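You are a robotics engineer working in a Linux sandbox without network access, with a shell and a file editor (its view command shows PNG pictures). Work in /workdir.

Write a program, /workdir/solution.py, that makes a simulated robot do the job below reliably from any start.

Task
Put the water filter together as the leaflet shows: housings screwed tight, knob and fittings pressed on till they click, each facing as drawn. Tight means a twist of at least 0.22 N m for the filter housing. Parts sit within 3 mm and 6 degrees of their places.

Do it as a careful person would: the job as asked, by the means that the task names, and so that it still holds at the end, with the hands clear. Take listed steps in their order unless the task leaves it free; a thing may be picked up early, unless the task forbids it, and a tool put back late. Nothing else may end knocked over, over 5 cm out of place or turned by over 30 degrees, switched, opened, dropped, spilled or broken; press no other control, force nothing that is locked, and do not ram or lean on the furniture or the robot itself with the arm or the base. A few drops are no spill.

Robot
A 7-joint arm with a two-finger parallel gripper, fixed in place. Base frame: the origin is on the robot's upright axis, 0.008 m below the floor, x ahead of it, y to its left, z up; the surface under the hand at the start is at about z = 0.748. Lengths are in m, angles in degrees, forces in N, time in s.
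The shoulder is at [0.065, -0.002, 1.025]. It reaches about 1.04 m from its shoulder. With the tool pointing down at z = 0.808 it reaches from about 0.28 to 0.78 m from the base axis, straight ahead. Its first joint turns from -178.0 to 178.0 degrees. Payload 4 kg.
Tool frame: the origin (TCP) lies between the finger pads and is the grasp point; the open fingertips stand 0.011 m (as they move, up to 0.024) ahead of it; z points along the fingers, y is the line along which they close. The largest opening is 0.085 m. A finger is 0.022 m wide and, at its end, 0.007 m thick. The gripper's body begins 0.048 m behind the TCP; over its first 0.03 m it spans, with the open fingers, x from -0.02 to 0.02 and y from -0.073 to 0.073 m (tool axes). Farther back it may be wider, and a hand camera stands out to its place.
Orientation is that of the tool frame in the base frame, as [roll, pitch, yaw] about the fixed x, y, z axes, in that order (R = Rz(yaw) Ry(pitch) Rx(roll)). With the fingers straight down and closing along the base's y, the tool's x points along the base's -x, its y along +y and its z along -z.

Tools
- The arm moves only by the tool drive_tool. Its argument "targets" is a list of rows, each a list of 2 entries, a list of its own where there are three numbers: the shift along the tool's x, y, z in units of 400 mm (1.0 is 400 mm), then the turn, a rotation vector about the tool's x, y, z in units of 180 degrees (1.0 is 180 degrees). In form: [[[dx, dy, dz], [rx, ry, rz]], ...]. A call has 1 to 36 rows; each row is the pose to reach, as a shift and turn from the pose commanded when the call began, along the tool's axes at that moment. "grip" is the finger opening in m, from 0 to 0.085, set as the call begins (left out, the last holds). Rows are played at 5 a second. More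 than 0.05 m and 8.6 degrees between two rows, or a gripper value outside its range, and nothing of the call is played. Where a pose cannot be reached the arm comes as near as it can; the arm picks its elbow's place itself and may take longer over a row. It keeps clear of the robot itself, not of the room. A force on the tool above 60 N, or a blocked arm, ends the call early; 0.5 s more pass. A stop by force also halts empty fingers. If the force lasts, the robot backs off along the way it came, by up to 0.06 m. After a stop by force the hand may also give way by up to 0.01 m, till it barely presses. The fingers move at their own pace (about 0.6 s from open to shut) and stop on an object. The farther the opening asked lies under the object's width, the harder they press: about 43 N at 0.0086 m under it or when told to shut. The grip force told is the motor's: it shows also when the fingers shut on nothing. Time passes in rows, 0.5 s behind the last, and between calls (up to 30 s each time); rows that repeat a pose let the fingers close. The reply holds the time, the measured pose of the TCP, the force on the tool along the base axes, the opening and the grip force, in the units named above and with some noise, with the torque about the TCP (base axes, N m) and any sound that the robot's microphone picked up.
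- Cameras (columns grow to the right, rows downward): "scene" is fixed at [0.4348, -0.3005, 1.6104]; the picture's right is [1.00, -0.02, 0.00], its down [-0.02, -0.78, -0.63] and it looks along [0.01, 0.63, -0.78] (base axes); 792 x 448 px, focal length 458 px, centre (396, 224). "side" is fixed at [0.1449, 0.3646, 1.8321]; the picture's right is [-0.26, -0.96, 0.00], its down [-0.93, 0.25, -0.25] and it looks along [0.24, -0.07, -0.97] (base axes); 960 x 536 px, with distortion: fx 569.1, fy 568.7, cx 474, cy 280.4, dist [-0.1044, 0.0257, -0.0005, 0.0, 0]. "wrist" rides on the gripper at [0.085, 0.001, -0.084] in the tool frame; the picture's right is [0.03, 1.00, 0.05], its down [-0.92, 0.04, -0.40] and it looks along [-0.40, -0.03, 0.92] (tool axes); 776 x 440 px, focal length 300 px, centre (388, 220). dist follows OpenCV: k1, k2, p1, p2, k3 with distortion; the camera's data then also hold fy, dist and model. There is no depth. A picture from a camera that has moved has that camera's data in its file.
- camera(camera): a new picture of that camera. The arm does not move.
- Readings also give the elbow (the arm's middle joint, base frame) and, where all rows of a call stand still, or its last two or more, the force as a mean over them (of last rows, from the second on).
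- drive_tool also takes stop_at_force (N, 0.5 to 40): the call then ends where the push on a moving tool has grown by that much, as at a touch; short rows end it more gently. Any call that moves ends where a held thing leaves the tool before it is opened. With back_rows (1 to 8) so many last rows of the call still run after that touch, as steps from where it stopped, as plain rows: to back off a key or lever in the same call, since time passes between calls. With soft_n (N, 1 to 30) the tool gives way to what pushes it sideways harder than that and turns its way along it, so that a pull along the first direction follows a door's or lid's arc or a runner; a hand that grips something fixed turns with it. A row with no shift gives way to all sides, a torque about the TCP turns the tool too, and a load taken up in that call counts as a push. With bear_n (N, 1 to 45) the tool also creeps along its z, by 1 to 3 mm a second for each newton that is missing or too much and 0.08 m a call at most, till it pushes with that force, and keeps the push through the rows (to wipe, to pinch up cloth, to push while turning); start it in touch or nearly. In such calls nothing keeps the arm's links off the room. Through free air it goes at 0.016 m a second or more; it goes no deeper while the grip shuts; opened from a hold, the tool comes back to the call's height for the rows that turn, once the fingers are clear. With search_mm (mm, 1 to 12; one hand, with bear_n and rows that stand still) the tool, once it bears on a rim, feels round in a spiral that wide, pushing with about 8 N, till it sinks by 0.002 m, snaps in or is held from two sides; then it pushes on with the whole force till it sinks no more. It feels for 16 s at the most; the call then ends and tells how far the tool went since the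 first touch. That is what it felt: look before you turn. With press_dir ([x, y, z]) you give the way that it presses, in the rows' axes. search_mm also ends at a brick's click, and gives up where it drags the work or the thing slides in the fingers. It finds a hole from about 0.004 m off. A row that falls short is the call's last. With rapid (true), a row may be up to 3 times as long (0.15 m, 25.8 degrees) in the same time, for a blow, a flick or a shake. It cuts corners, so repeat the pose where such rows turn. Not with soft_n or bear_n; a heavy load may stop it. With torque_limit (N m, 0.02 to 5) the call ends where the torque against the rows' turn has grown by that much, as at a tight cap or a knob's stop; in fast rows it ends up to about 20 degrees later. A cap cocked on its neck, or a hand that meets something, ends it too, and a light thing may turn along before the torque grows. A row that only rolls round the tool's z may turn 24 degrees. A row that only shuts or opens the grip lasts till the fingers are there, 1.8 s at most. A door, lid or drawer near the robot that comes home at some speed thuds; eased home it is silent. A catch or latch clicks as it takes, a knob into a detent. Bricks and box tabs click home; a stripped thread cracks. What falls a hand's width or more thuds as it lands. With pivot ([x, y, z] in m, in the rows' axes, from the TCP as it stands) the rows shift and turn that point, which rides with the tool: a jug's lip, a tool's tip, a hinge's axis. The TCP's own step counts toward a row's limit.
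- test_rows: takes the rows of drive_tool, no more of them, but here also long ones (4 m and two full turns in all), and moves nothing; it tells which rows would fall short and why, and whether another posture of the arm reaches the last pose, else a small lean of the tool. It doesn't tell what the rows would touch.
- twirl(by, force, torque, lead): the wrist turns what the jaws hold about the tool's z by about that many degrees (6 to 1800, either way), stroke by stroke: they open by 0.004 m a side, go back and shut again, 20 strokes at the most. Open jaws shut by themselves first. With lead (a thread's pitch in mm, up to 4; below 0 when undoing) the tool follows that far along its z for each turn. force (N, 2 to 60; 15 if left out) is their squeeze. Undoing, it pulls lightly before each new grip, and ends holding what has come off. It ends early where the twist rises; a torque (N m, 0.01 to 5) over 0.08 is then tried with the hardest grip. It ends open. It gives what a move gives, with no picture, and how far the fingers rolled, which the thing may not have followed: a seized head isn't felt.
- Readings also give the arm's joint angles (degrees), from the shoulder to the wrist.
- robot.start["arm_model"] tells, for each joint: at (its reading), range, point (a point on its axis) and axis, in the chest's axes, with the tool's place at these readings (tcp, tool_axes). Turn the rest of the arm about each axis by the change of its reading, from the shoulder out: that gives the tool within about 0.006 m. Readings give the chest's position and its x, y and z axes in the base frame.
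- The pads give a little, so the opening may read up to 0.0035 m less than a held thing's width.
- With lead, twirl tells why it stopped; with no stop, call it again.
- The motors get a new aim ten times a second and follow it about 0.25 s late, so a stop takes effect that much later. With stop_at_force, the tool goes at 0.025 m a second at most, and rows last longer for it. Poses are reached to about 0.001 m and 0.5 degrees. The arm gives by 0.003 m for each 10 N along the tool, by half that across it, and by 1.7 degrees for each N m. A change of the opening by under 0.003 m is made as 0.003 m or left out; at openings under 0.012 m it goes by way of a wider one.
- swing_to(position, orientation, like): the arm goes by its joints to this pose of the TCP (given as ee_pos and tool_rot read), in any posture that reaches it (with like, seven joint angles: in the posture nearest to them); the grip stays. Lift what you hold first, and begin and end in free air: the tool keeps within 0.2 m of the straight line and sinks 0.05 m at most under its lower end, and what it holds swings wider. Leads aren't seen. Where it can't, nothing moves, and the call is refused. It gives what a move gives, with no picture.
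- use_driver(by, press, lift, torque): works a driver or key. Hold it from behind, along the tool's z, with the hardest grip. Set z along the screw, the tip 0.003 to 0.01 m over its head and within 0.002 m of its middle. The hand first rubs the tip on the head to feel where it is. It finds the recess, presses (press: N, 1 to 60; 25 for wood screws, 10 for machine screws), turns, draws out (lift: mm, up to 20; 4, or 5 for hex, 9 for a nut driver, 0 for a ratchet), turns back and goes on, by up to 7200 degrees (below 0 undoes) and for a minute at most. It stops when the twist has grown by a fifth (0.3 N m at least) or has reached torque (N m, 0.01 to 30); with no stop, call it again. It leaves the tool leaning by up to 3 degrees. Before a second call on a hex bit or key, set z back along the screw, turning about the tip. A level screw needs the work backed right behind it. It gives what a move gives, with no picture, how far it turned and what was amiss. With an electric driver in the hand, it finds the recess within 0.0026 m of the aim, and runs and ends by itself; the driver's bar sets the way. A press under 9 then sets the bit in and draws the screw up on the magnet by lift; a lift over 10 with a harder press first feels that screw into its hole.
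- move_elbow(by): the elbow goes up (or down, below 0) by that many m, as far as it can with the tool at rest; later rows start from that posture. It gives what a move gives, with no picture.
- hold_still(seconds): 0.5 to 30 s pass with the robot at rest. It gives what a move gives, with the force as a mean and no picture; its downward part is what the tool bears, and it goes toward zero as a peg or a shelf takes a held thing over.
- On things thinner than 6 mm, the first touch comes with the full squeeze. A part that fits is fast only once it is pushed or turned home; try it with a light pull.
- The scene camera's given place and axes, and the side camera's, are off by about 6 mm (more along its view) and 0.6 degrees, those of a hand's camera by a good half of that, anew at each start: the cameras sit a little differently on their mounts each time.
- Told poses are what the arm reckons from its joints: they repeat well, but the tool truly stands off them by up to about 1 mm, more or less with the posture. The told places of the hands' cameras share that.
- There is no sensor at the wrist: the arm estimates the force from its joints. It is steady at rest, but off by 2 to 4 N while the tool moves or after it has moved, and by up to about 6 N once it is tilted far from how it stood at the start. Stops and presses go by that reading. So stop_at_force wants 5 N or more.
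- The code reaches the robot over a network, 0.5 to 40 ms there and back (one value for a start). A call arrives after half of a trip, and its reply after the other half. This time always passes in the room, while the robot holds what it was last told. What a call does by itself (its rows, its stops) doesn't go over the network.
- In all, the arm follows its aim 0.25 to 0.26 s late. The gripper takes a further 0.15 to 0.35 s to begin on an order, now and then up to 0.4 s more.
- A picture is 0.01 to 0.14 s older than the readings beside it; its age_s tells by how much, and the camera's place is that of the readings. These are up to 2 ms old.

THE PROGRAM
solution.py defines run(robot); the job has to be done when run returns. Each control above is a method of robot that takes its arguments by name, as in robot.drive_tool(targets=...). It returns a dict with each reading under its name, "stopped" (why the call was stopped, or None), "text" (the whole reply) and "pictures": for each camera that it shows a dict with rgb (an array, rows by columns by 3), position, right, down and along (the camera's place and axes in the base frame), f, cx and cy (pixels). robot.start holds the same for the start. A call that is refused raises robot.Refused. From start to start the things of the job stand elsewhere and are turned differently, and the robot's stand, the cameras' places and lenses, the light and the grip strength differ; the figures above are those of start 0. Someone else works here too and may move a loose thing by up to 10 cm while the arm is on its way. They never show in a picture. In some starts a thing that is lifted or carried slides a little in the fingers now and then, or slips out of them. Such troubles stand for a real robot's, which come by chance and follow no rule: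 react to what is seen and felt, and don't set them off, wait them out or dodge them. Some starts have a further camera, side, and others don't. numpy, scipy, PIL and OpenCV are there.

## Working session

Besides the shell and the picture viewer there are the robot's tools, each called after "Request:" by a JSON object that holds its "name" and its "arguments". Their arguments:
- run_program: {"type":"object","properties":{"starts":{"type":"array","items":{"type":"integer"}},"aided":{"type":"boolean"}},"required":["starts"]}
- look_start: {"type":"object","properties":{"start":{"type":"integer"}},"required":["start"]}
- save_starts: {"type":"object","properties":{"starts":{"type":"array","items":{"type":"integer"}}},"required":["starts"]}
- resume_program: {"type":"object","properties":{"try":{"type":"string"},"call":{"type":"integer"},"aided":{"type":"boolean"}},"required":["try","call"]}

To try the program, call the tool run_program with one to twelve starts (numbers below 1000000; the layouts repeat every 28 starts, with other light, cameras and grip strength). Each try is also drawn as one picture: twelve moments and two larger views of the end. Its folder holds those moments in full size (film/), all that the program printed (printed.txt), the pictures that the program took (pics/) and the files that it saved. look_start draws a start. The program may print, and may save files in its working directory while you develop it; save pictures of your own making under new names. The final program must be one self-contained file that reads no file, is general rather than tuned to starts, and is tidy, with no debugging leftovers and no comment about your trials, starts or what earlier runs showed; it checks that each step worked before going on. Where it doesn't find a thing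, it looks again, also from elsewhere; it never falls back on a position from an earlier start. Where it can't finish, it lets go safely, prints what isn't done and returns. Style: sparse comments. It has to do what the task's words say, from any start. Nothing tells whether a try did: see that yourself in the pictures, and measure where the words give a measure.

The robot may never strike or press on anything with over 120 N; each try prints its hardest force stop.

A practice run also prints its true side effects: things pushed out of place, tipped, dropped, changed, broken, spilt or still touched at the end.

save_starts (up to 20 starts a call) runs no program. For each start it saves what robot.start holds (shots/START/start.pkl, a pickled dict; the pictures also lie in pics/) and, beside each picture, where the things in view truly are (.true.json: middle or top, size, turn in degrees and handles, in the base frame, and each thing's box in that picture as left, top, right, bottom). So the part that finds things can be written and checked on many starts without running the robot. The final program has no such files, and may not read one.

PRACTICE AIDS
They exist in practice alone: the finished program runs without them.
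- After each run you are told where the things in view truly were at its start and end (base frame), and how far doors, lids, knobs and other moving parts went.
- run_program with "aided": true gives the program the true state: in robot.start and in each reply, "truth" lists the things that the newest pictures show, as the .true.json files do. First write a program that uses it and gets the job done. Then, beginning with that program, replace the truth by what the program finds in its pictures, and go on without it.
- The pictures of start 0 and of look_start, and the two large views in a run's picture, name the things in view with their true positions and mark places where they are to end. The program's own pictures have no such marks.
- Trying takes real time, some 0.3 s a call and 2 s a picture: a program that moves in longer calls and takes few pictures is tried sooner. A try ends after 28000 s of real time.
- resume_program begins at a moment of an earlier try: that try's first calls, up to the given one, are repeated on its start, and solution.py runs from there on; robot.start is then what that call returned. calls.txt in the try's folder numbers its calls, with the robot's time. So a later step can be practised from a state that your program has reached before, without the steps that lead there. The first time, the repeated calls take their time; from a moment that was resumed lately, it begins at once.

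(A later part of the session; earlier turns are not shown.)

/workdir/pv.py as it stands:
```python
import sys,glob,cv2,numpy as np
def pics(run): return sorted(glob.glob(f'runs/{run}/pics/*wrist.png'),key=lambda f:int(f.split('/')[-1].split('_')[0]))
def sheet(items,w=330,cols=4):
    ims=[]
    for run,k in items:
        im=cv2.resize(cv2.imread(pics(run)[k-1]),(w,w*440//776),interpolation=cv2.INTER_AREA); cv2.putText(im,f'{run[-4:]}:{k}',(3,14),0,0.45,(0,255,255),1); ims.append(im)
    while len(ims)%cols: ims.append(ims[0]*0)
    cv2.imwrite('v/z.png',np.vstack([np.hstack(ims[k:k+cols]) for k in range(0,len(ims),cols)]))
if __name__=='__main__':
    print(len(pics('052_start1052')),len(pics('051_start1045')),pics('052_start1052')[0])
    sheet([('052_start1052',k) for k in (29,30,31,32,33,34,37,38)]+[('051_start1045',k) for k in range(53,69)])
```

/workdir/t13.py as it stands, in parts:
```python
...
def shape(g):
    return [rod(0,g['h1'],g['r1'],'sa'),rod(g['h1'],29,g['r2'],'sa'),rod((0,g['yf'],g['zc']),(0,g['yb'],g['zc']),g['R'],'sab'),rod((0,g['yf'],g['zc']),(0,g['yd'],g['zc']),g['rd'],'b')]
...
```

Request:
{"name": "run_program", "arguments": {"starts": [1054,1058,1059,1060,1061,1062]}}

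```text
start 1054: the program ran to its end; ended at 2412 s after 1154 calls; force stops 0; side effects: none; picture: runs/056_start1054/film.png
truly, at the start (base frame, m): filter base middle [0.367, 0.442, 0.765], turned -27.0 degrees; sealing ring middle [0.168, 0.821, 0.768], turned 40.0 degrees; core tube middle [0.093, 0.727, 0.817], turned 161.0 degrees; white sediment cartridge middle [0.002, 0.677, 0.811], turned -22.0 degrees; sealing ring middle [0.228, 0.749, 0.768], turned 42.0 degrees; core tube middle [0.164, 0.674, 0.817], turned -113.0 degrees; black carbon cartridge middle [0.115, 0.532, 0.811], turned -7.0 degrees; sealing ring middle [0.283, 0.691, 0.768], turned 65.0 degrees; core tube middle [0.205, 0.595, 0.817], turned 56.0 degrees; orange ceramic cartridge middle [0.088, 0.6, 0.811], turned 22.0 degrees; valve core middle [0.636, 0.266, 0.78], turned 49.0 degrees; filter housing middle [0.482, 0.239, 0.819], turned -98.0 degrees; filter housing middle [0.541, 0.159, 0.819], turned -94.0 degrees; filter housing middle [0.606, 0.123, 0.819], turned -160.0 degrees; hose elbow middle [0.584, 0.331, 0.781], turned -55.0 degrees; pressure gauge middle [0.609, 0.368, 0.792], turned -10.0 degrees
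truly, at the end (base frame, m): filter base middle [0.368, 0.442, 0.765], turned -26.0 degrees; sealing ring middle [0.459, 0.43, 0.773], turned 140.0 degrees; core tube middle [0.458, 0.43, 0.831], turned 5.0 degrees; white sediment cartridge middle [0.303, 0.508, 0.825], turned 142.0 degrees; sealing ring middle [0.381, 0.469, 0.773], turned -36.0 degrees; core tube middle [0.381, 0.468, 0.831], turned 131.0 degrees; black carbon cartridge middle [0.382, 0.469, 0.825], turned -128.0 degrees; sealing ring middle [0.303, 0.508, 0.773], turned -72.0 degrees; core tube middle [0.304, 0.507, 0.831], turned -121.0 degrees; orange ceramic cartridge middle [0.459, 0.43, 0.825], turned -64.0 degrees; valve core middle [0.388, 0.384, 0.794], turned -148.0 degrees; filter housing middle [0.381, 0.468, 0.838], turned 161.0 degrees; filter housing middle [0.303, 0.507, 0.838], turned -19.0 degrees; filter housing middle [0.459, 0.43, 0.838], turned 87.0 degrees; hose elbow middle [0.232, 0.46, 0.797], turned -24.0 degrees; pressure gauge middle [0.31, 0.422, 0.808], turned -27.0 degrees
filter housing: it slipped from the fingers
knob: it isn't where it was
knob: the grip missed it
pressure gauge: it isn't where it was
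pressure gauge: a part beside it has moved
hose elbow: the grip missed it
hose elbow: the grip missed it
hose elbow: it slipped from the fingers
The water filter is put together.

start 1058: the program ran to its end; ended at 1097 s after 637 calls; force stops 0; side effects: none; picture: runs/056_start1058/film.png
truly, at the start (base frame, m): filter base middle [0.323, 0.484, 0.753], turned -45.0 degrees; sealing ring middle [0.104, 0.833, 0.755], turned -126.0 degrees; core tube middle [0.017, 0.727, 0.802], turned 166.0 degrees; white sediment cartridge middle [0.109, 0.575, 0.796], turned 113.0 degrees; sealing ring middle [0.166, 0.772, 0.755], turned -132.0 degrees; core tube middle [0.075, 0.689, 0.802], turned 136.0 degrees; black carbon cartridge middle [0.025, 0.627, 0.796], turned 103.0 degrees; sealing ring middle [0.225, 0.719, 0.755], turned 23.0 degrees; core tube middle [0.125, 0.621, 0.802], turned 49.0 degrees; orange ceramic cartridge middle [-0.057, 0.689, 0.796], turned -162.0 degrees; valve core middle [0.626, 0.305, 0.767], turned 58.0 degrees; filter housing middle [0.51, 0.261, 0.803], turned -155.0 degrees; filter housing middle [0.579, 0.211, 0.803], turned 1.0 degrees; filter housing middle [0.647, 0.159, 0.803], turned 155.0 degrees; hose elbow middle [0.604, 0.417, 0.769], turned -32.0 degrees; pressure gauge middle [0.546, 0.327, 0.778], turned 106.0 degrees
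truly, at the end (base frame, m): filter base middle [0.322, 0.484, 0.753], turned -45.0 degrees; sealing ring middle [0.4, 0.447, 0.761], turned -36.0 degrees; core tube middle [0.4, 0.447, 0.815], turned -55.0 degrees; white sediment cartridge middle [0.284, 0.561, 0.809], turned -92.0 degrees; sealing ring middle [0.342, 0.503, 0.761], turned -117.0 degrees; core tube middle [0.285, 0.561, 0.815], turned -68.0 degrees; black carbon cartridge middle [0.343, 0.504, 0.809], turned -112.0 degrees; sealing ring middle [0.284, 0.561, 0.761], turned 69.0 degrees; core tube middle [0.342, 0.504, 0.815], turned -152.0 degrees; orange ceramic cartridge middle [0.399, 0.447, 0.809], turned -107.0 degrees; valve core middle [0.322, 0.427, 0.78], turned -177.0 degrees; filter housing middle [0.342, 0.504, 0.821], turned 147.0 degrees; filter housing middle [0.4, 0.446, 0.821], turned -67.0 degrees; filter housing middle [0.284, 0.562, 0.821], turned 96.0 degrees; hose elbow middle [0.208, 0.542, 0.783], turned -46.0 degrees; pressure gauge middle [0.265, 0.484, 0.793], turned -45.0 degrees
The water filter is put together.

start 1059: the program ran to its end; ended at 1224 s after 739 calls; force stops 0; side effects: none; picture: runs/056_start1059/film.png
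truly, at the start (base frame, m): filter base middle [0.381, 0.394, 0.772], turned -69.0 degrees; sealing ring middle [0.297, 0.781, 0.774], turned -148.0 degrees; core tube middle [0.182, 0.706, 0.821], turned 172.0 degrees; white sediment cartridge middle [0.146, 0.608, 0.815], turned -122.0 degrees; sealing ring middle [0.331, 0.713, 0.774], turned -169.0 degrees; core tube middle [0.267, 0.652, 0.821], turned -46.0 degrees; black carbon cartridge middle [0.133, 0.657, 0.815], turned -80.0 degrees; sealing ring middle [0.379, 0.64, 0.774], turned -129.0 degrees; core tube middle [0.275, 0.6, 0.821], turned 0.0 degrees; orange ceramic cartridge middle [0.222, 0.551, 0.815], turned -13.0 degrees; valve core middle [0.678, 0.16, 0.786], turned 46.0 degrees; filter housing middle [0.529, 0.119, 0.822], turned -60.0 degrees; filter housing middle [0.582, 0.068, 0.822], turned 172.0 degrees; filter housing middle [0.663, 0.044, 0.822], turned 158.0 degrees; hose elbow middle [0.68, 0.273, 0.789], turned -44.0 degrees; pressure gauge middle [0.621, 0.189, 0.797], turned -155.0 degrees
truly, at the end (base frame, m): filter base middle [0.381, 0.395, 0.772], turned -69.0 degrees; sealing ring middle [0.407, 0.405, 0.78], turned 60.0 degrees; core tube middle [0.436, 0.329, 0.834], turned -57.0 degrees; white sediment cartridge middle [0.378, 0.48, 0.828], turned -40.0 degrees; sealing ring middle [0.436, 0.33, 0.78], turned -21.0 degrees; core tube middle [0.407, 0.405, 0.834], turned 94.0 degrees; black carbon cartridge middle [0.408, 0.404, 0.828], turned 51.0 degrees; sealing ring middle [0.378, 0.482, 0.78], turned 12.0 degrees; core tube middle [0.378, 0.481, 0.834], turned 110.0 degrees; orange ceramic cartridge middle [0.436, 0.329, 0.828], turned 122.0 degrees;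 valve core middle [0.357, 0.343, 0.799], turned 137.0 degrees; filter housing middle [0.436, 0.329, 0.84], turned 137.0 degrees; filter housing middle [0.407, 0.405, 0.84], turned 59.0 degrees; filter housing middle [0.378, 0.481, 0.84], turned 6.0 degrees; hose elbow middle [0.3, 0.495, 0.802], turned -70.0 degrees; pressure gauge middle [0.329, 0.419, 0.812], turned -69.0 degrees
sealing ring: the grip missed it
sealing ring: it slipped from the fingers
sealing ring: the grip missed it
sealing ring: the grip missed it
The water filter is put together.

start 1060: the program ran to its end; ended at 984 s after 571 calls; force stops 0; side effects: none; picture: runs/056_start1060/film.png
truly, at the start (base frame, m): filter base middle [0.431, 0.414, 0.762], turned -62.0 degrees; sealing ring middle [0.234, 0.777, 0.764], turned -159.0 degrees; core tube middle [0.164, 0.675, 0.813], turned -95.0 degrees; white sediment cartridge middle [0.176, 0.558, 0.807], turned 176.0 degrees; sealing ring middle [0.29, 0.716, 0.764], turned 42.0 degrees; core tube middle [0.196, 0.62, 0.813], turned -46.0 degrees; black carbon cartridge middle [0.226, 0.522, 0.807], turned -72.0 degrees; sealing ring middle [0.356, 0.653, 0.764], turned 45.0 degrees; core tube middle [0.288, 0.572, 0.813], turned -164.0 degrees; orange ceramic cartridge middle [0.082, 0.622, 0.807], turned -89.0 degrees; valve core middle [0.682, 0.16, 0.774], turned -62.0 degrees; filter housing middle [0.541, 0.185, 0.814], turned -95.0 degrees; filter housing middle [0.595, 0.133, 0.814], turned -104.0 degrees; filter housing middle [0.63, 0.027, 0.814], turned -16.0 degrees; hose elbow middle [0.719, 0.296, 0.779], turned -60.0 degrees; pressure gauge middle [0.643, 0.253, 0.79], turned -60.0 degrees
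truly, at the end (base frame, m): filter base middle [0.431, 0.415, 0.762], turned -61.0 degrees; sealing ring middle [0.498, 0.354, 0.77], turned -74.0 degrees; core tube middle [0.416, 0.504, 0.826], turned 54.0 degrees; white sediment cartridge middle [0.417, 0.505, 0.821], turned -124.0 degrees; sealing ring middle [0.416, 0.503, 0.77], turned 73.0 degrees; core tube middle [0.456, 0.429, 0.826], turned 102.0 degrees; black carbon cartridge middle [0.457, 0.429, 0.821], turned 77.0 degrees; sealing ring middle [0.457, 0.429, 0.77], turned 112.0 degrees; core tube middle [0.498, 0.354, 0.826], turned -5.0 degrees; orange ceramic cartridge middle [0.499, 0.354, 0.821], turned 50.0 degrees; valve core middle [0.414, 0.358, 0.79], turned 46.0 degrees; filter housing middle [0.416, 0.504, 0.833], turned 84.0 degrees; filter housing middle [0.457, 0.429, 0.833], turned 33.0 degrees; filter housing middle [0.497, 0.354, 0.833], turned 121.0 degrees; hose elbow middle [0.333, 0.507, 0.793], turned -62.0 degrees; pressure gauge middle [0.373, 0.432, 0.804], turned -61.0 degrees
The water filter is put together.

start 1061: the program ran to its end; ended at 1138 s after 648 calls; force stops 0; side effects: none; picture: runs/056_start1061/film.png
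truly, at the start (base frame, m): filter base middle [0.331, 0.469, 0.761], turned -51.0 degrees; sealing ring middle [0.116, 0.831, 0.764], turned -106.0 degrees; core tube middle [0.025, 0.737, 0.814], turned 124.0 degrees; white sediment cartridge middle [0.052, 0.609, 0.808], turned 165.0 degrees; sealing ring middle [0.184, 0.764, 0.764], turned 29.0 degrees; core tube middle [0.111, 0.693, 0.814], turned 179.0 degrees; black carbon cartridge middle [0.075, 0.557, 0.808], turned -139.0 degrees; sealing ring middle [0.247, 0.703, 0.764], turned 72.0 degrees; core tube middle [0.15, 0.611, 0.814], turned 75.0 degrees; orange ceramic cartridge middle [-0.02, 0.655, 0.808], turned -80.0 degrees; valve core middle [0.626, 0.263, 0.774], turned 54.0 degrees; filter housing middle [0.468, 0.267, 0.815], turned -170.0 degrees; filter housing middle [0.547, 0.218, 0.815], turned 16.0 degrees; filter housing middle [0.605, 0.149, 0.815], turned 102.0 degrees; hose elbow middle [0.615, 0.406, 0.779], turned -41.0 degrees; pressure gauge middle [0.555, 0.34, 0.79], turned -41.0 degrees
truly, at the end (base frame, m): filter base middle [0.33, 0.47, 0.761], turned -50.0 degrees; sealing ring middle [0.352, 0.489, 0.77], turned -49.0 degrees; core tube middle [0.409, 0.422, 0.827], turned -137.0 degrees; white sediment cartridge middle [0.297, 0.555, 0.822], turned -95.0 degrees; sealing ring middle [0.409, 0.422, 0.77], turned 80.0 degrees; core tube middle [0.353, 0.489, 0.827], turned -29.0 degrees; black carbon cartridge middle [0.353, 0.488, 0.822], turned 12.0 degrees; sealing ring middle [0.297, 0.556, 0.77], turned 123.0 degrees; core tube middle [0.297, 0.556, 0.827], turned -131.0 degrees; orange ceramic cartridge middle [0.409, 0.422, 0.822], turned 61.0 degrees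; valve core middle [0.324, 0.409, 0.79], turned 164.0 degrees; filter housing middle [0.297, 0.556, 0.834], turned 169.0 degrees; filter housing middle [0.353, 0.489, 0.834], turned -16.0 degrees; filter housing middle [0.408, 0.422, 0.834], turned 68.0 degrees; hose elbow middle [0.214, 0.542, 0.793], turned -50.0 degrees; pressure gauge middle [0.269, 0.476, 0.804], turned -50.0 degrees
sealing ring: it slipped from the fingers
knob: it isn't where it was
knob: the grip missed it
The water filter is put together.

start 1062: the program ran to its end; ended at 1063 s after 630 calls; force stops 0; side effects: none; picture: runs/056_start1062/film.png
truly, at the start (base frame, m): filter base middle [0.42, 0.396, 0.754], turned -55.0 degrees; sealing ring middle [0.291, 0.772, 0.757], turned -152.0 degrees; core tube middle [0.182, 0.709, 0.805], turned -4.0 degrees; white sediment cartridge middle [0.193, 0.595, 0.8], turned 91.0 degrees; sealing ring middle [0.337, 0.705, 0.757], turned -144.0 degrees; core tube middle [0.233, 0.62, 0.805], turned 56.0 degrees; black carbon cartridge middle [0.206, 0.507, 0.8], turned -60.0 degrees; sealing ring middle [0.395, 0.632, 0.757], turned -176.0 degrees; core tube middle [0.288, 0.585, 0.805], turned 100.0 degrees; orange ceramic cartridge middle [0.129, 0.661, 0.8], turned 107.0 degrees; valve core middle [0.686, 0.132, 0.769], turned 36.0 degrees; filter housing middle [0.533, 0.145, 0.807], turned 126.0 degrees; filter housing middle [0.605, 0.063, 0.807], turned -159.0 degrees; filter housing middle [0.653, -0.017, 0.807], turned -84.0 degrees; hose elbow middle [0.708, 0.248, 0.772], turned -54.0 degrees; pressure gauge middle [0.643, 0.177, 0.781], turned 59.0 degrees
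truly, at the end (base frame, m): filter base middle [0.42, 0.397, 0.754], turned -55.0 degrees; sealing ring middle [0.492, 0.344, 0.763], turned -57.0 degrees; core tube middle [0.492, 0.344, 0.819], turned 141.0 degrees; white sediment cartridge middle [0.396, 0.483, 0.813], turned -114.0 degrees; sealing ring middle [0.396, 0.482, 0.763], turned -94.0 degrees; core tube middle [0.396, 0.483, 0.819], turned -140.0 degrees; black carbon cartridge middle [0.444, 0.414, 0.813], turned 102.0 degrees; sealing ring middle [0.444, 0.412, 0.763], turned -146.0 degrees; core tube middle [0.444, 0.413, 0.819], turned -83.0 degrees; orange ceramic cartridge middle [0.492, 0.343, 0.813], turned -108.0 degrees; valve core middle [0.41, 0.338, 0.782], turned 132.0 degrees; filter housing middle [0.396, 0.483, 0.825], turned -31.0 degrees; filter housing middle [0.444, 0.413, 0.825], turned 99.0 degrees; filter housing middle [0.492, 0.344, 0.825], turned 98.0 degrees; hose elbow middle [0.314, 0.476, 0.785], turned -55.0 degrees; pressure gauge middle [0.362, 0.407, 0.796], turned -56.0 degrees
The water filter is put together.
```

```bash
cd /workdir && cmp solution.py final.py && cmp solution.py runs/056_start1062/solution.py && cat ends.py && python ends.py 056
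```

```text
import sys,glob,cv2,numpy as np
ims=[]
for d in sorted(sum((glob.glob(f'runs/{r}_*') for r in sys.argv[1:]),[])):
    fs=sorted(glob.glob(d+'/film/*.png'))
    if not fs: continue
    im=cv2.imread(fs[-1]); h,w=im.shape[:2]
    im=cv2.resize(im[int(.2*h):int(.85*h),int(.28*w):int(.76*w)],(330,250),interpolation=cv2.INTER_AREA)
    cv2.putText(im,d[-4:],(3,14),0,0.5,(0,255,255),1); ims.append(im)
while len(ims)%4: ims.append(ims[0]*0)
cv2.imwrite('v/z.png',np.vstack([np.hstack(ims[k:k+4]) for k in range(0,len(ims),4)])); print(h,w)
400 640
```

View /workdir/v/z.png

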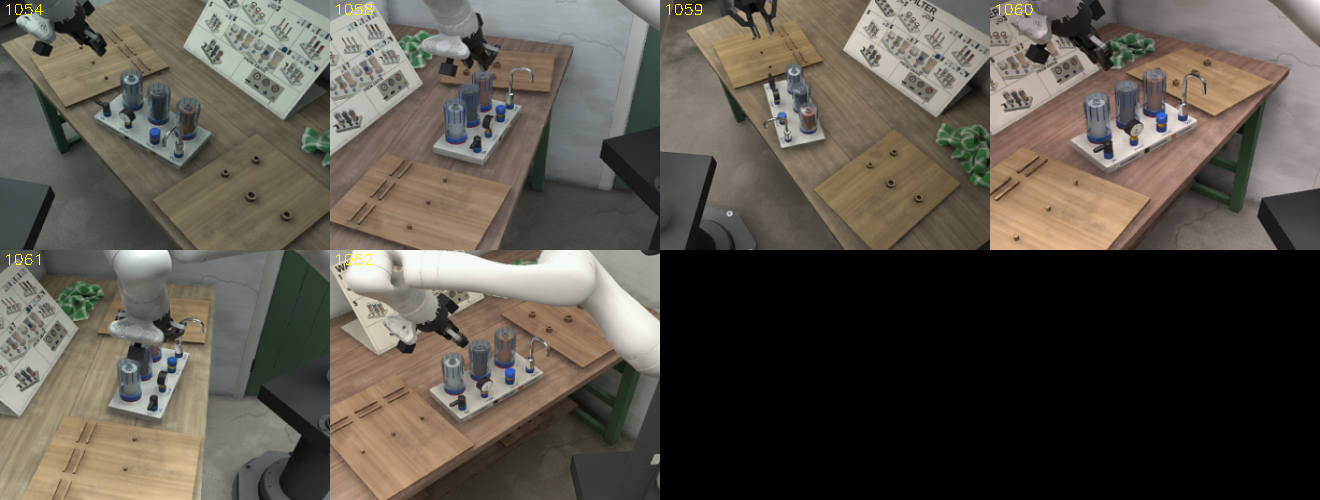

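Request:
{"name": "run_program", "arguments": {"starts": [1063,1064,1065,1066,1067]}}

```text
start 1063: the program ran to its end; ended at 1098 s after 636 calls; force stops 0; side effects: none; picture: runs/057_start1063/film.png
truly, at the start (base frame, m): filter base middle [0.285, 0.46, 0.753], turned -29.0 degrees; sealing ring middle [0.045, 0.804, 0.756], turned -118.0 degrees; core tube middle [-0.036, 0.698, 0.804], turned -87.0 degrees; white sediment cartridge middle [0.041, 0.572, 0.798], turned -44.0 degrees; sealing ring middle [0.121, 0.766, 0.756], turned 47.0 degrees; core tube middle [0.079, 0.668, 0.804], turned -51.0 degrees; black carbon cartridge middle [0.111, 0.546, 0.798], turned 127.0 degrees; sealing ring middle [0.193, 0.731, 0.756], turned -119.0 degrees; core tube middle [0.123, 0.625, 0.804], turned -11.0 degrees; orange ceramic cartridge middle [-0.028, 0.616, 0.798], turned -121.0 degrees; valve core middle [0.585, 0.342, 0.768], turned 46.0 degrees; filter housing middle [0.428, 0.313, 0.805], turned -40.0 degrees; filter housing middle [0.508, 0.25, 0.805], turned -59.0 degrees; filter housing middle [0.545, 0.188, 0.805], turned 62.0 degrees; hose elbow middle [0.588, 0.459, 0.771], turned -44.0 degrees; pressure gauge middle [0.527, 0.399, 0.782], turned -44.0 degrees
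truly, at the end (base frame, m): filter base middle [0.285, 0.46, 0.753], turned -29.0 degrees; sealing ring middle [0.372, 0.444, 0.761], turned 29.0 degrees; core tube middle [0.372, 0.444, 0.817], turned 154.0 degrees; white sediment cartridge middle [0.226, 0.527, 0.812], turned 47.0 degrees; sealing ring middle [0.226, 0.526, 0.761], turned 128.0 degrees; core tube middle [0.299, 0.485, 0.817], turned 122.0 degrees; black carbon cartridge middle [0.298, 0.485, 0.812], turned -57.0 degrees; sealing ring middle [0.298, 0.486, 0.761], turned 88.0 degrees; core tube middle [0.226, 0.527, 0.817], turned 107.0 degrees; orange ceramic cartridge middle [0.372, 0.444, 0.812], turned 140.0 degrees; valve core middle [0.301, 0.403, 0.781], turned -164.0 degrees; filter housing middle [0.299, 0.485, 0.824], turned -155.0 degrees; filter housing middle [0.225, 0.527, 0.824], turned -132.0 degrees; filter housing middle [0.372, 0.444, 0.824], turned 127.0 degrees; hose elbow middle [0.155, 0.485, 0.784], turned -30.0 degrees; pressure gauge middle [0.228, 0.444, 0.795], turned -29.0 degrees
sealing ring: it slipped from the fingers
The water filter is put together.

start 1064: the program ran to its end; ended at 1062 s after 627 calls; force stops 0; side effects: none; picture: runs/057_start1064/film.png
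truly, at the start (base frame, m): filter base middle [0.444, 0.335, 0.771], turned -87.0 degrees; sealing ring middle [0.316, 0.759, 0.773], turned 57.0 degrees; core tube middle [0.231, 0.712, 0.82], turned 179.0 degrees; white sediment cartridge middle [0.129, 0.658, 0.815], turned 14.0 degrees; sealing ring middle [0.36, 0.685, 0.773], turned 15.0 degrees; core tube middle [0.257, 0.65, 0.82], turned 122.0 degrees; black carbon cartridge middle [0.182, 0.572, 0.815], turned -173.0 degrees; sealing ring middle [0.401, 0.614, 0.773], turned -158.0 degrees; core tube middle [0.303, 0.577, 0.82], turned 86.0 degrees; orange ceramic cartridge middle [0.216, 0.494, 0.815], turned -152.0 degrees; valve core middle [0.668, 0.12, 0.785], turned 35.0 degrees; filter housing middle [0.507, 0.107, 0.822], turned -25.0 degrees; filter housing middle [0.582, 0.071, 0.822], turned 66.0 degrees; filter housing middle [0.631, -0.019, 0.822], turned -23.0 degrees; hose elbow middle [0.692, 0.232, 0.788], turned -55.0 degrees; pressure gauge middle [0.61, 0.195, 0.797], turned -36.0 degrees
truly, at the end (base frame, m): filter base middle [0.445, 0.335, 0.771], turned -87.0 degrees; sealing ring middle [0.477, 0.255, 0.779], turned 45.0 degrees; core tube middle [0.477, 0.255, 0.833], turned -108.0 degrees; white sediment cartridge middle [0.467, 0.419, 0.828], turned 128.0 degrees; sealing ring middle [0.473, 0.337, 0.779], turned -161.0 degrees; core tube middle [0.468, 0.418, 0.833], turned -116.0 degrees; black carbon cartridge middle [0.472, 0.336, 0.828], turned -59.0 degrees; sealing ring middle [0.469, 0.419, 0.779], turned 25.0 degrees; core tube middle [0.473, 0.337, 0.833], turned -141.0 degrees; orange ceramic cartridge middle [0.477, 0.254, 0.828], turned -29.0 degrees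; valve core middle [0.406, 0.292, 0.798], turned 138.0 degrees; filter housing middle [0.473, 0.337, 0.839], turned 144.0 degrees; filter housing middle [0.468, 0.419, 0.839], turned -109.0 degrees; filter housing middle [0.477, 0.255, 0.839], turned 141.0 degrees; hose elbow middle [0.397, 0.456, 0.801], turned -87.0 degrees; pressure gauge middle [0.402, 0.374, 0.812], turned -87.0 degrees
black cartridge: it slipped from the fingers
The water filter is put together.

start 1065: the program ran to its end; ended at 1079 s after 644 calls; force stops 0; side effects: none; picture: runs/057_start1065/film.png
truly, at the start (base frame, m): filter base middle [0.426, 0.369, 0.768], turned -65.0 degrees; sealing ring middle [0.312, 0.759, 0.77], turned -146.0 degrees; core tube middle [0.203, 0.686, 0.819], turned -102.0 degrees; white sediment cartridge middle [0.187, 0.55, 0.813], turned 148.0 degrees; sealing ring middle [0.361, 0.687, 0.77], turned -133.0 degrees; core tube middle [0.239, 0.619, 0.819], turned 176.0 degrees; black carbon cartridge middle [0.231, 0.494, 0.813], turned 46.0 degrees; sealing ring middle [0.403, 0.615, 0.77], turned -163.0 degrees; core tube middle [0.298, 0.569, 0.819], turned -37.0 degrees; orange ceramic cartridge middle [0.136, 0.625, 0.813], turned 130.0 degrees; valve core middle [0.666, 0.141, 0.782], turned 30.0 degrees; filter housing middle [0.528, 0.177, 0.82], turned 151.0 degrees; filter housing middle [0.554, 0.066, 0.82], turned 31.0 degrees; filter housing middle [0.617, 0.016, 0.82], turned -75.0 degrees; hose elbow middle [0.624, 0.213, 0.785], turned -155.0 degrees; pressure gauge middle [0.712, 0.269, 0.794], turned -125.0 degrees
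truly, at the end (base frame, m): filter base middle [0.427, 0.371, 0.768], turned -65.0 degrees; sealing ring middle [0.453, 0.383, 0.776], turned -137.0 degrees; core tube middle [0.489, 0.306, 0.833], turned 33.0 degrees; white sediment cartridge middle [0.416, 0.46, 0.827], turned -126.0 degrees; sealing ring middle [0.417, 0.459, 0.776], turned -89.0 degrees; core tube middle [0.417, 0.46, 0.833], turned -39.0 degrees; black carbon cartridge middle [0.454, 0.384, 0.827], turned -168.0 degrees; sealing ring middle [0.489, 0.306, 0.776], turned -157.0 degrees; core tube middle [0.453, 0.383, 0.833], turned 128.0 degrees; orange ceramic cartridge middle [0.489, 0.305, 0.827], turned -93.0 degrees; valve core middle [0.407, 0.314, 0.796], turned 153.0 degrees; filter housing middle [0.453, 0.383, 0.839], turned -80.0 degrees; filter housing middle [0.417, 0.46, 0.839], turned 171.0 degrees; filter housing middle [0.489, 0.306, 0.839], turned 54.0 degrees; hose elbow middle [0.335, 0.467, 0.799], turned -66.0 degrees; pressure gauge middle [0.37, 0.391, 0.81], turned -65.0 degrees
knob: it isn't where it was
The water filter is put together.

start 1066: the program ran to its end; ended at 1305 s after 754 calls; force stops 0; side effects: none; picture: runs/057_start1066/film.png
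truly, at the start (base frame, m): filter base middle [0.394, 0.419, 0.757], turned -31.0 degrees; sealing ring middle [0.181, 0.798, 0.759], turned 26.0 degrees; core tube middle [0.122, 0.698, 0.807], turned -152.0 degrees; white sediment cartridge middle [0.139, 0.568, 0.802], turned 63.0 degrees; sealing ring middle [0.253, 0.741, 0.759], turned 59.0 degrees; core tube middle [0.192, 0.631, 0.807], turned -128.0 degrees; black carbon cartridge middle [0.043, 0.651, 0.802], turned 178.0 degrees; sealing ring middle [0.317, 0.694, 0.759], turned -152.0 degrees; core tube middle [0.244, 0.577, 0.807], turned 74.0 degrees; orange ceramic cartridge middle [0.179, 0.516, 0.802], turned -39.0 degrees; valve core middle [0.655, 0.229, 0.771], turned 52.0 degrees; filter housing middle [0.506, 0.201, 0.809], turned -98.0 degrees; filter housing middle [0.601, 0.128, 0.809], turned 98.0 degrees; filter housing middle [0.657, 0.077, 0.809], turned 76.0 degrees; hose elbow middle [0.646, 0.346, 0.774], turned -38.0 degrees; pressure gauge middle [0.592, 0.279, 0.785], turned -141.0 degrees
truly, at the end (base frame, m): filter base middle [0.395, 0.42, 0.757], turned -31.0 degrees; sealing ring middle [0.48, 0.401, 0.765], turned -52.0 degrees; core tube middle [0.481, 0.4, 0.821], turned 93.0 degrees; white sediment cartridge middle [0.338, 0.487, 0.815], turned -177.0 degrees; sealing ring middle [0.338, 0.487, 0.765], turned -152.0 degrees; core tube middle [0.338, 0.487, 0.821], turned 61.0 degrees; black carbon cartridge middle [0.408, 0.444, 0.815], turned 76.0 degrees; sealing ring middle [0.409, 0.443, 0.765], turned -27.0 degrees; core tube middle [0.409, 0.444, 0.821], turned -13.0 degrees; orange ceramic cartridge middle [0.481, 0.4, 0.815], turned -119.0 degrees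; valve core middle [0.409, 0.362, 0.784], turned -147.0 degrees; filter housing middle [0.338, 0.487, 0.827], turned 147.0 degrees; filter housing middle [0.481, 0.4, 0.827], turned 159.0 degrees; filter housing middle [0.409, 0.444, 0.827], turned 146.0 degrees; hose elbow middle [0.266, 0.449, 0.787], turned -32.0 degrees; pressure gauge middle [0.337, 0.406, 0.798], turned -31.0 degrees
sealing ring: the grip missed it
sealing ring: it slipped from the fingers
filter housing: it slipped from the fingers
knob: it isn't where it was
The water filter is put together.

start 1067: the program ran to its end; ended at 1133 s after 717 calls; force stops 0; side effects: none; picture: runs/057_start1067/film.png
truly, at the start (base frame, m): filter base middle [0.422, 0.435, 0.771], turned -27.0 degrees; sealing ring middle [0.256, 0.798, 0.773], turned 12.0 degrees; core tube middle [0.145, 0.727, 0.82], turned 126.0 degrees; white sediment cartridge middle [0.107, 0.641, 0.815], turned 156.0 degrees; sealing ring middle [0.303, 0.73, 0.773], turned -148.0 degrees; core tube middle [0.214, 0.646, 0.82], turned -49.0 degrees; black carbon cartridge middle [0.106, 0.694, 0.815], turned 45.0 degrees; sealing ring middle [0.342, 0.664, 0.773], turned 35.0 degrees; core tube middle [0.247, 0.585, 0.82], turned 109.0 degrees; orange ceramic cartridge middle [0.196, 0.554, 0.815], turned 4.0 degrees; valve core middle [0.631, 0.201, 0.783], turned 74.0 degrees; filter housing middle [0.522, 0.217, 0.822], turned 70.0 degrees; filter housing middle [0.565, 0.15, 0.822], turned -86.0 degrees; filter housing middle [0.602, 0.081, 0.822], turned -84.0 degrees; hose elbow middle [0.666, 0.323, 0.788], turned -51.0 degrees; pressure gauge middle [0.585, 0.281, 0.796], turned 92.0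 degrees
truly, at the end (base frame, m): filter base middle [0.423, 0.435, 0.771], turned -28.0 degrees; sealing ring middle [0.435, 0.46, 0.779], turned -53.0 degrees; core tube middle [0.507, 0.422, 0.833], turned -42.0 degrees; white sediment cartridge middle [0.363, 0.498, 0.828], turned 38.0 degrees; sealing ring middle [0.508, 0.421, 0.779], turned 20.0 degrees; core tube middle [0.364, 0.498, 0.833], turned -146.0 degrees; black carbon cartridge middle [0.435, 0.461, 0.828], turned -123.0 degrees; sealing ring middle [0.364, 0.498, 0.779], turned -152.0 degrees; core tube middle [0.436, 0.46, 0.833], turned 3.0 degrees; orange ceramic cartridge middle [0.507, 0.422, 0.828], turned -74.0 degrees; valve core middle [0.44, 0.38, 0.798], turned -113.0 degrees; filter housing middle [0.364, 0.498, 0.839], turned -35.0 degrees; filter housing middle [0.436, 0.46, 0.839], turned -78.0 degrees; filter housing middle [0.508, 0.421, 0.839], turned -118.0 degrees; hose elbow middle [0.296, 0.457, 0.801], turned -30.0 degrees; pressure gauge middle [0.367, 0.418, 0.811], turned -28.0 degrees
sealing ring: it doesn't go on
The water filter is put together.
```

```bash
cd /workdir && cmp solution.py runs/057_start1067/solution.py && cmp solution.py runs/056_start1058/solution.py && echo same; grep -n "open(\|pickle\|truth\|imwrite\|np.load" solution.py; sed -n 1,22p solution.py; grep -n "#" solution.py | cut -c1-150; python - <<'E'
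import glob,cv2,numpy as np
ims=[]
for d in sorted(glob.glob('runs/057_*')):
    im=cv2.imread(sorted(glob.glob(d+'/film/*.png'))[-1]); h,w=im.shape[:2]
    im=cv2.resize(im[int(.25*h):int(.72*h),int(.35*w):int(.66*w)],(420,400),interpolation=cv2.INTER_CUBIC)
    cv2.putText(im,d[-4:],(3,14),0,0.5,(0,255,255),1); ims.append(im)
ims.append(ims[0]*0); cv2.imwrite('v/z.png',np.vstack([np.hstack(ims[:3]),np.hstack(ims[3:])]))
E
```

```text
same
from contextlib import suppress
from copy import copy
from dataclasses import dataclass, replace
from functools import cached_property, lru_cache
from itertools import product

import cv2
import numpy as np
from scipy import ndimage
from scipy.optimize import differential_evolution, least_squares
from scipy.spatial import KDTree
from scipy.spatial.transform import Rotation

UP = np.array([0.0, 0.0, 1.0])


def rotvec(v):
    return cv2.Rodrigues(np.asarray(v, float))[0]


def rot_z(deg):
    return rotvec(UP * np.radians(deg))
474:# The base's axes: x runs from IN to OUT, y from the ports to the sockets, z up from its underside.
580:    depth: float = 0.0              # from that point to the fingertips
581:    axis: tuple = (0, 0, 1)         # along which the part touches the pads
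582:    hands: tuple = ((0, 0),)        # the hand's (yaw, roll) on it, the best first
583:    slope: float = -5.5             # what a lean of the hand adds to the depth, times its sine
584:    room: float = 10.0              # how much wider the fingers open
585:    play: float = 0.45              # how far the part may roll between the pads, in radians
594:    swatch: list                    # points that show its colour
597:    rest: float = 0.0               # height of its foot over the board
598:    rolls: tuple = (0,)             # how it can be turned about its axis when on its side
600:    pinches: tuple = ()             # (height, width) where it can be taken just to move it
601:    fallen_shape: tuple = ()        # what shows only when it lies
602:    collar: float = 0.0             # radius of the holder without which it doesn't stand
1121:        self.phantoms = []  # parts that weren't there on a closer look
1122:        self.fitted = []    # in the base's frame
1124:        self.holders = np.zeros((0, 3))     # points on the boards' rails and pegs
1333:    mouth: float            # where it meets what takes it
1334:    release: float          # how far down the hand brings it
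1337:    lean: float = 0.0       # the hand's best lean
1338:    leeway: float = 14.0    # and how readily it is given up
1339:    touch: float = 5.0      # N that count as a stop on the way in
1368:    found: Part = None      # the part as it is listed
1369:    part: Part = None       # the same, spun and with the grip to use
1370:    hand: tuple = ()        # yaw, lean, roll
1371:    target: object = None   # the spin to seat it with, or the part as it is to be laid aside
1379:        self.tried = []     # grasps that came to nothing
1380:        self.nudges = []    # (place, direction)
1546:TIGHT = 0.42    # N m, with room for the error of the reading
1556:        self.held = None        # in the tool's frame
1654:            p = p - UP * 0.001      # a ring this low is only caught with the fingertips on the floor
1886:            self.arm.line(self.arm.aim_p - self.arm.aim_R[:, 2] * 0.06, step=0.015)     # out from under its neck
```

View /workdir/v/z.png

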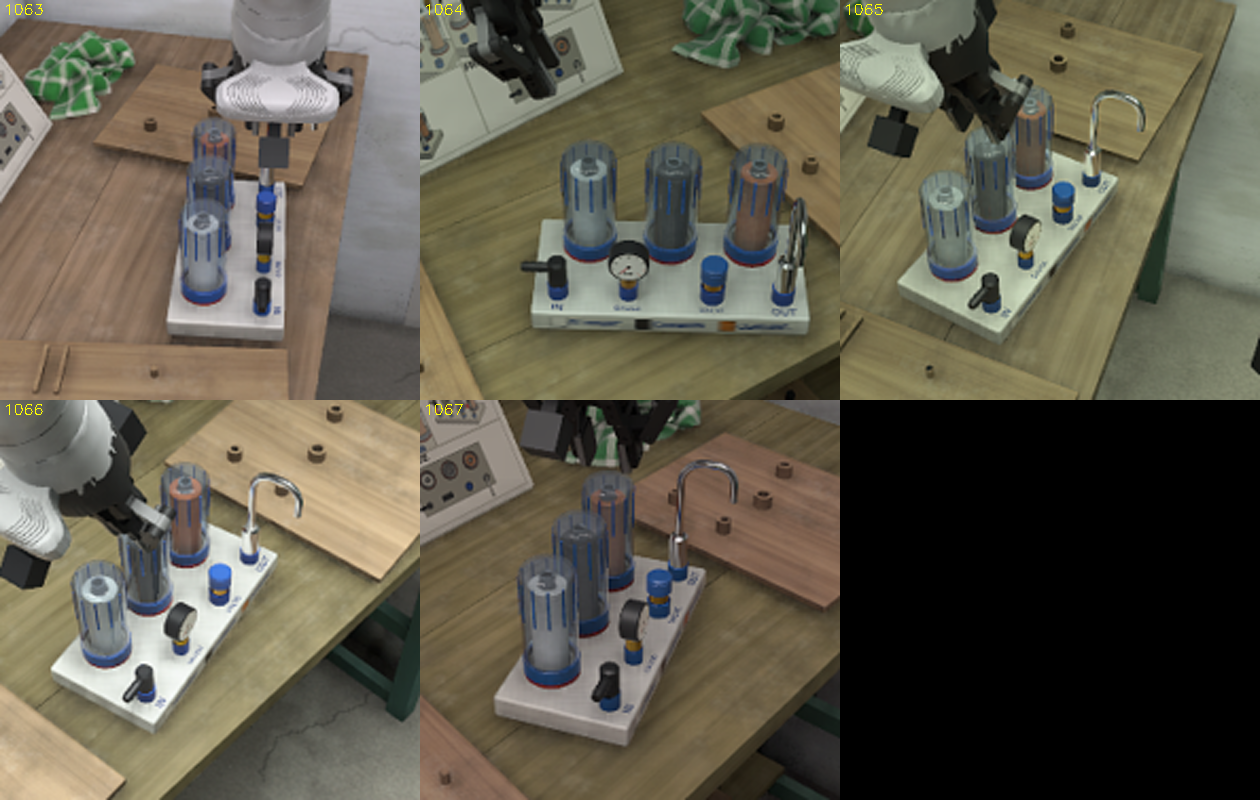

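```bash
cd /workdir && python - <<'E'
from pv import *
n=len(pics('057_start1063')); sheet([('057_start1063',k) for k in (n-1,n)],w=640,cols=2)
E
```

```text
(no output)
```

View /workdir/v/z.png

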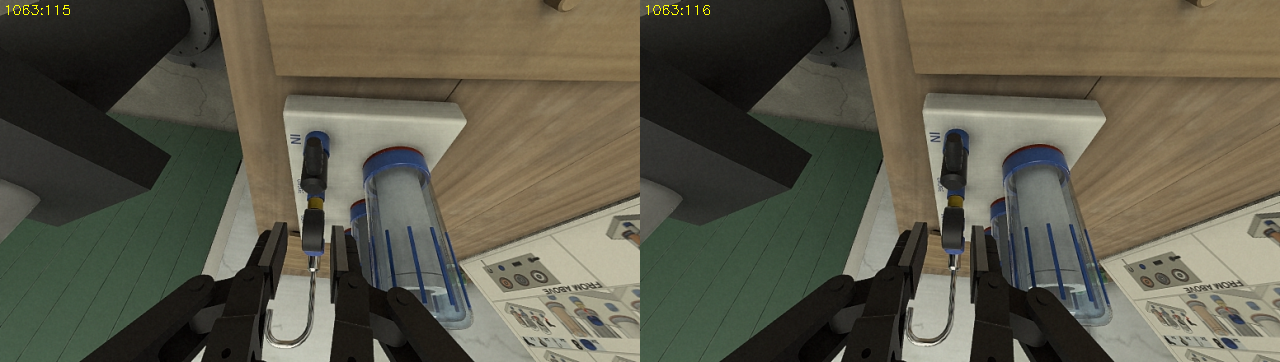

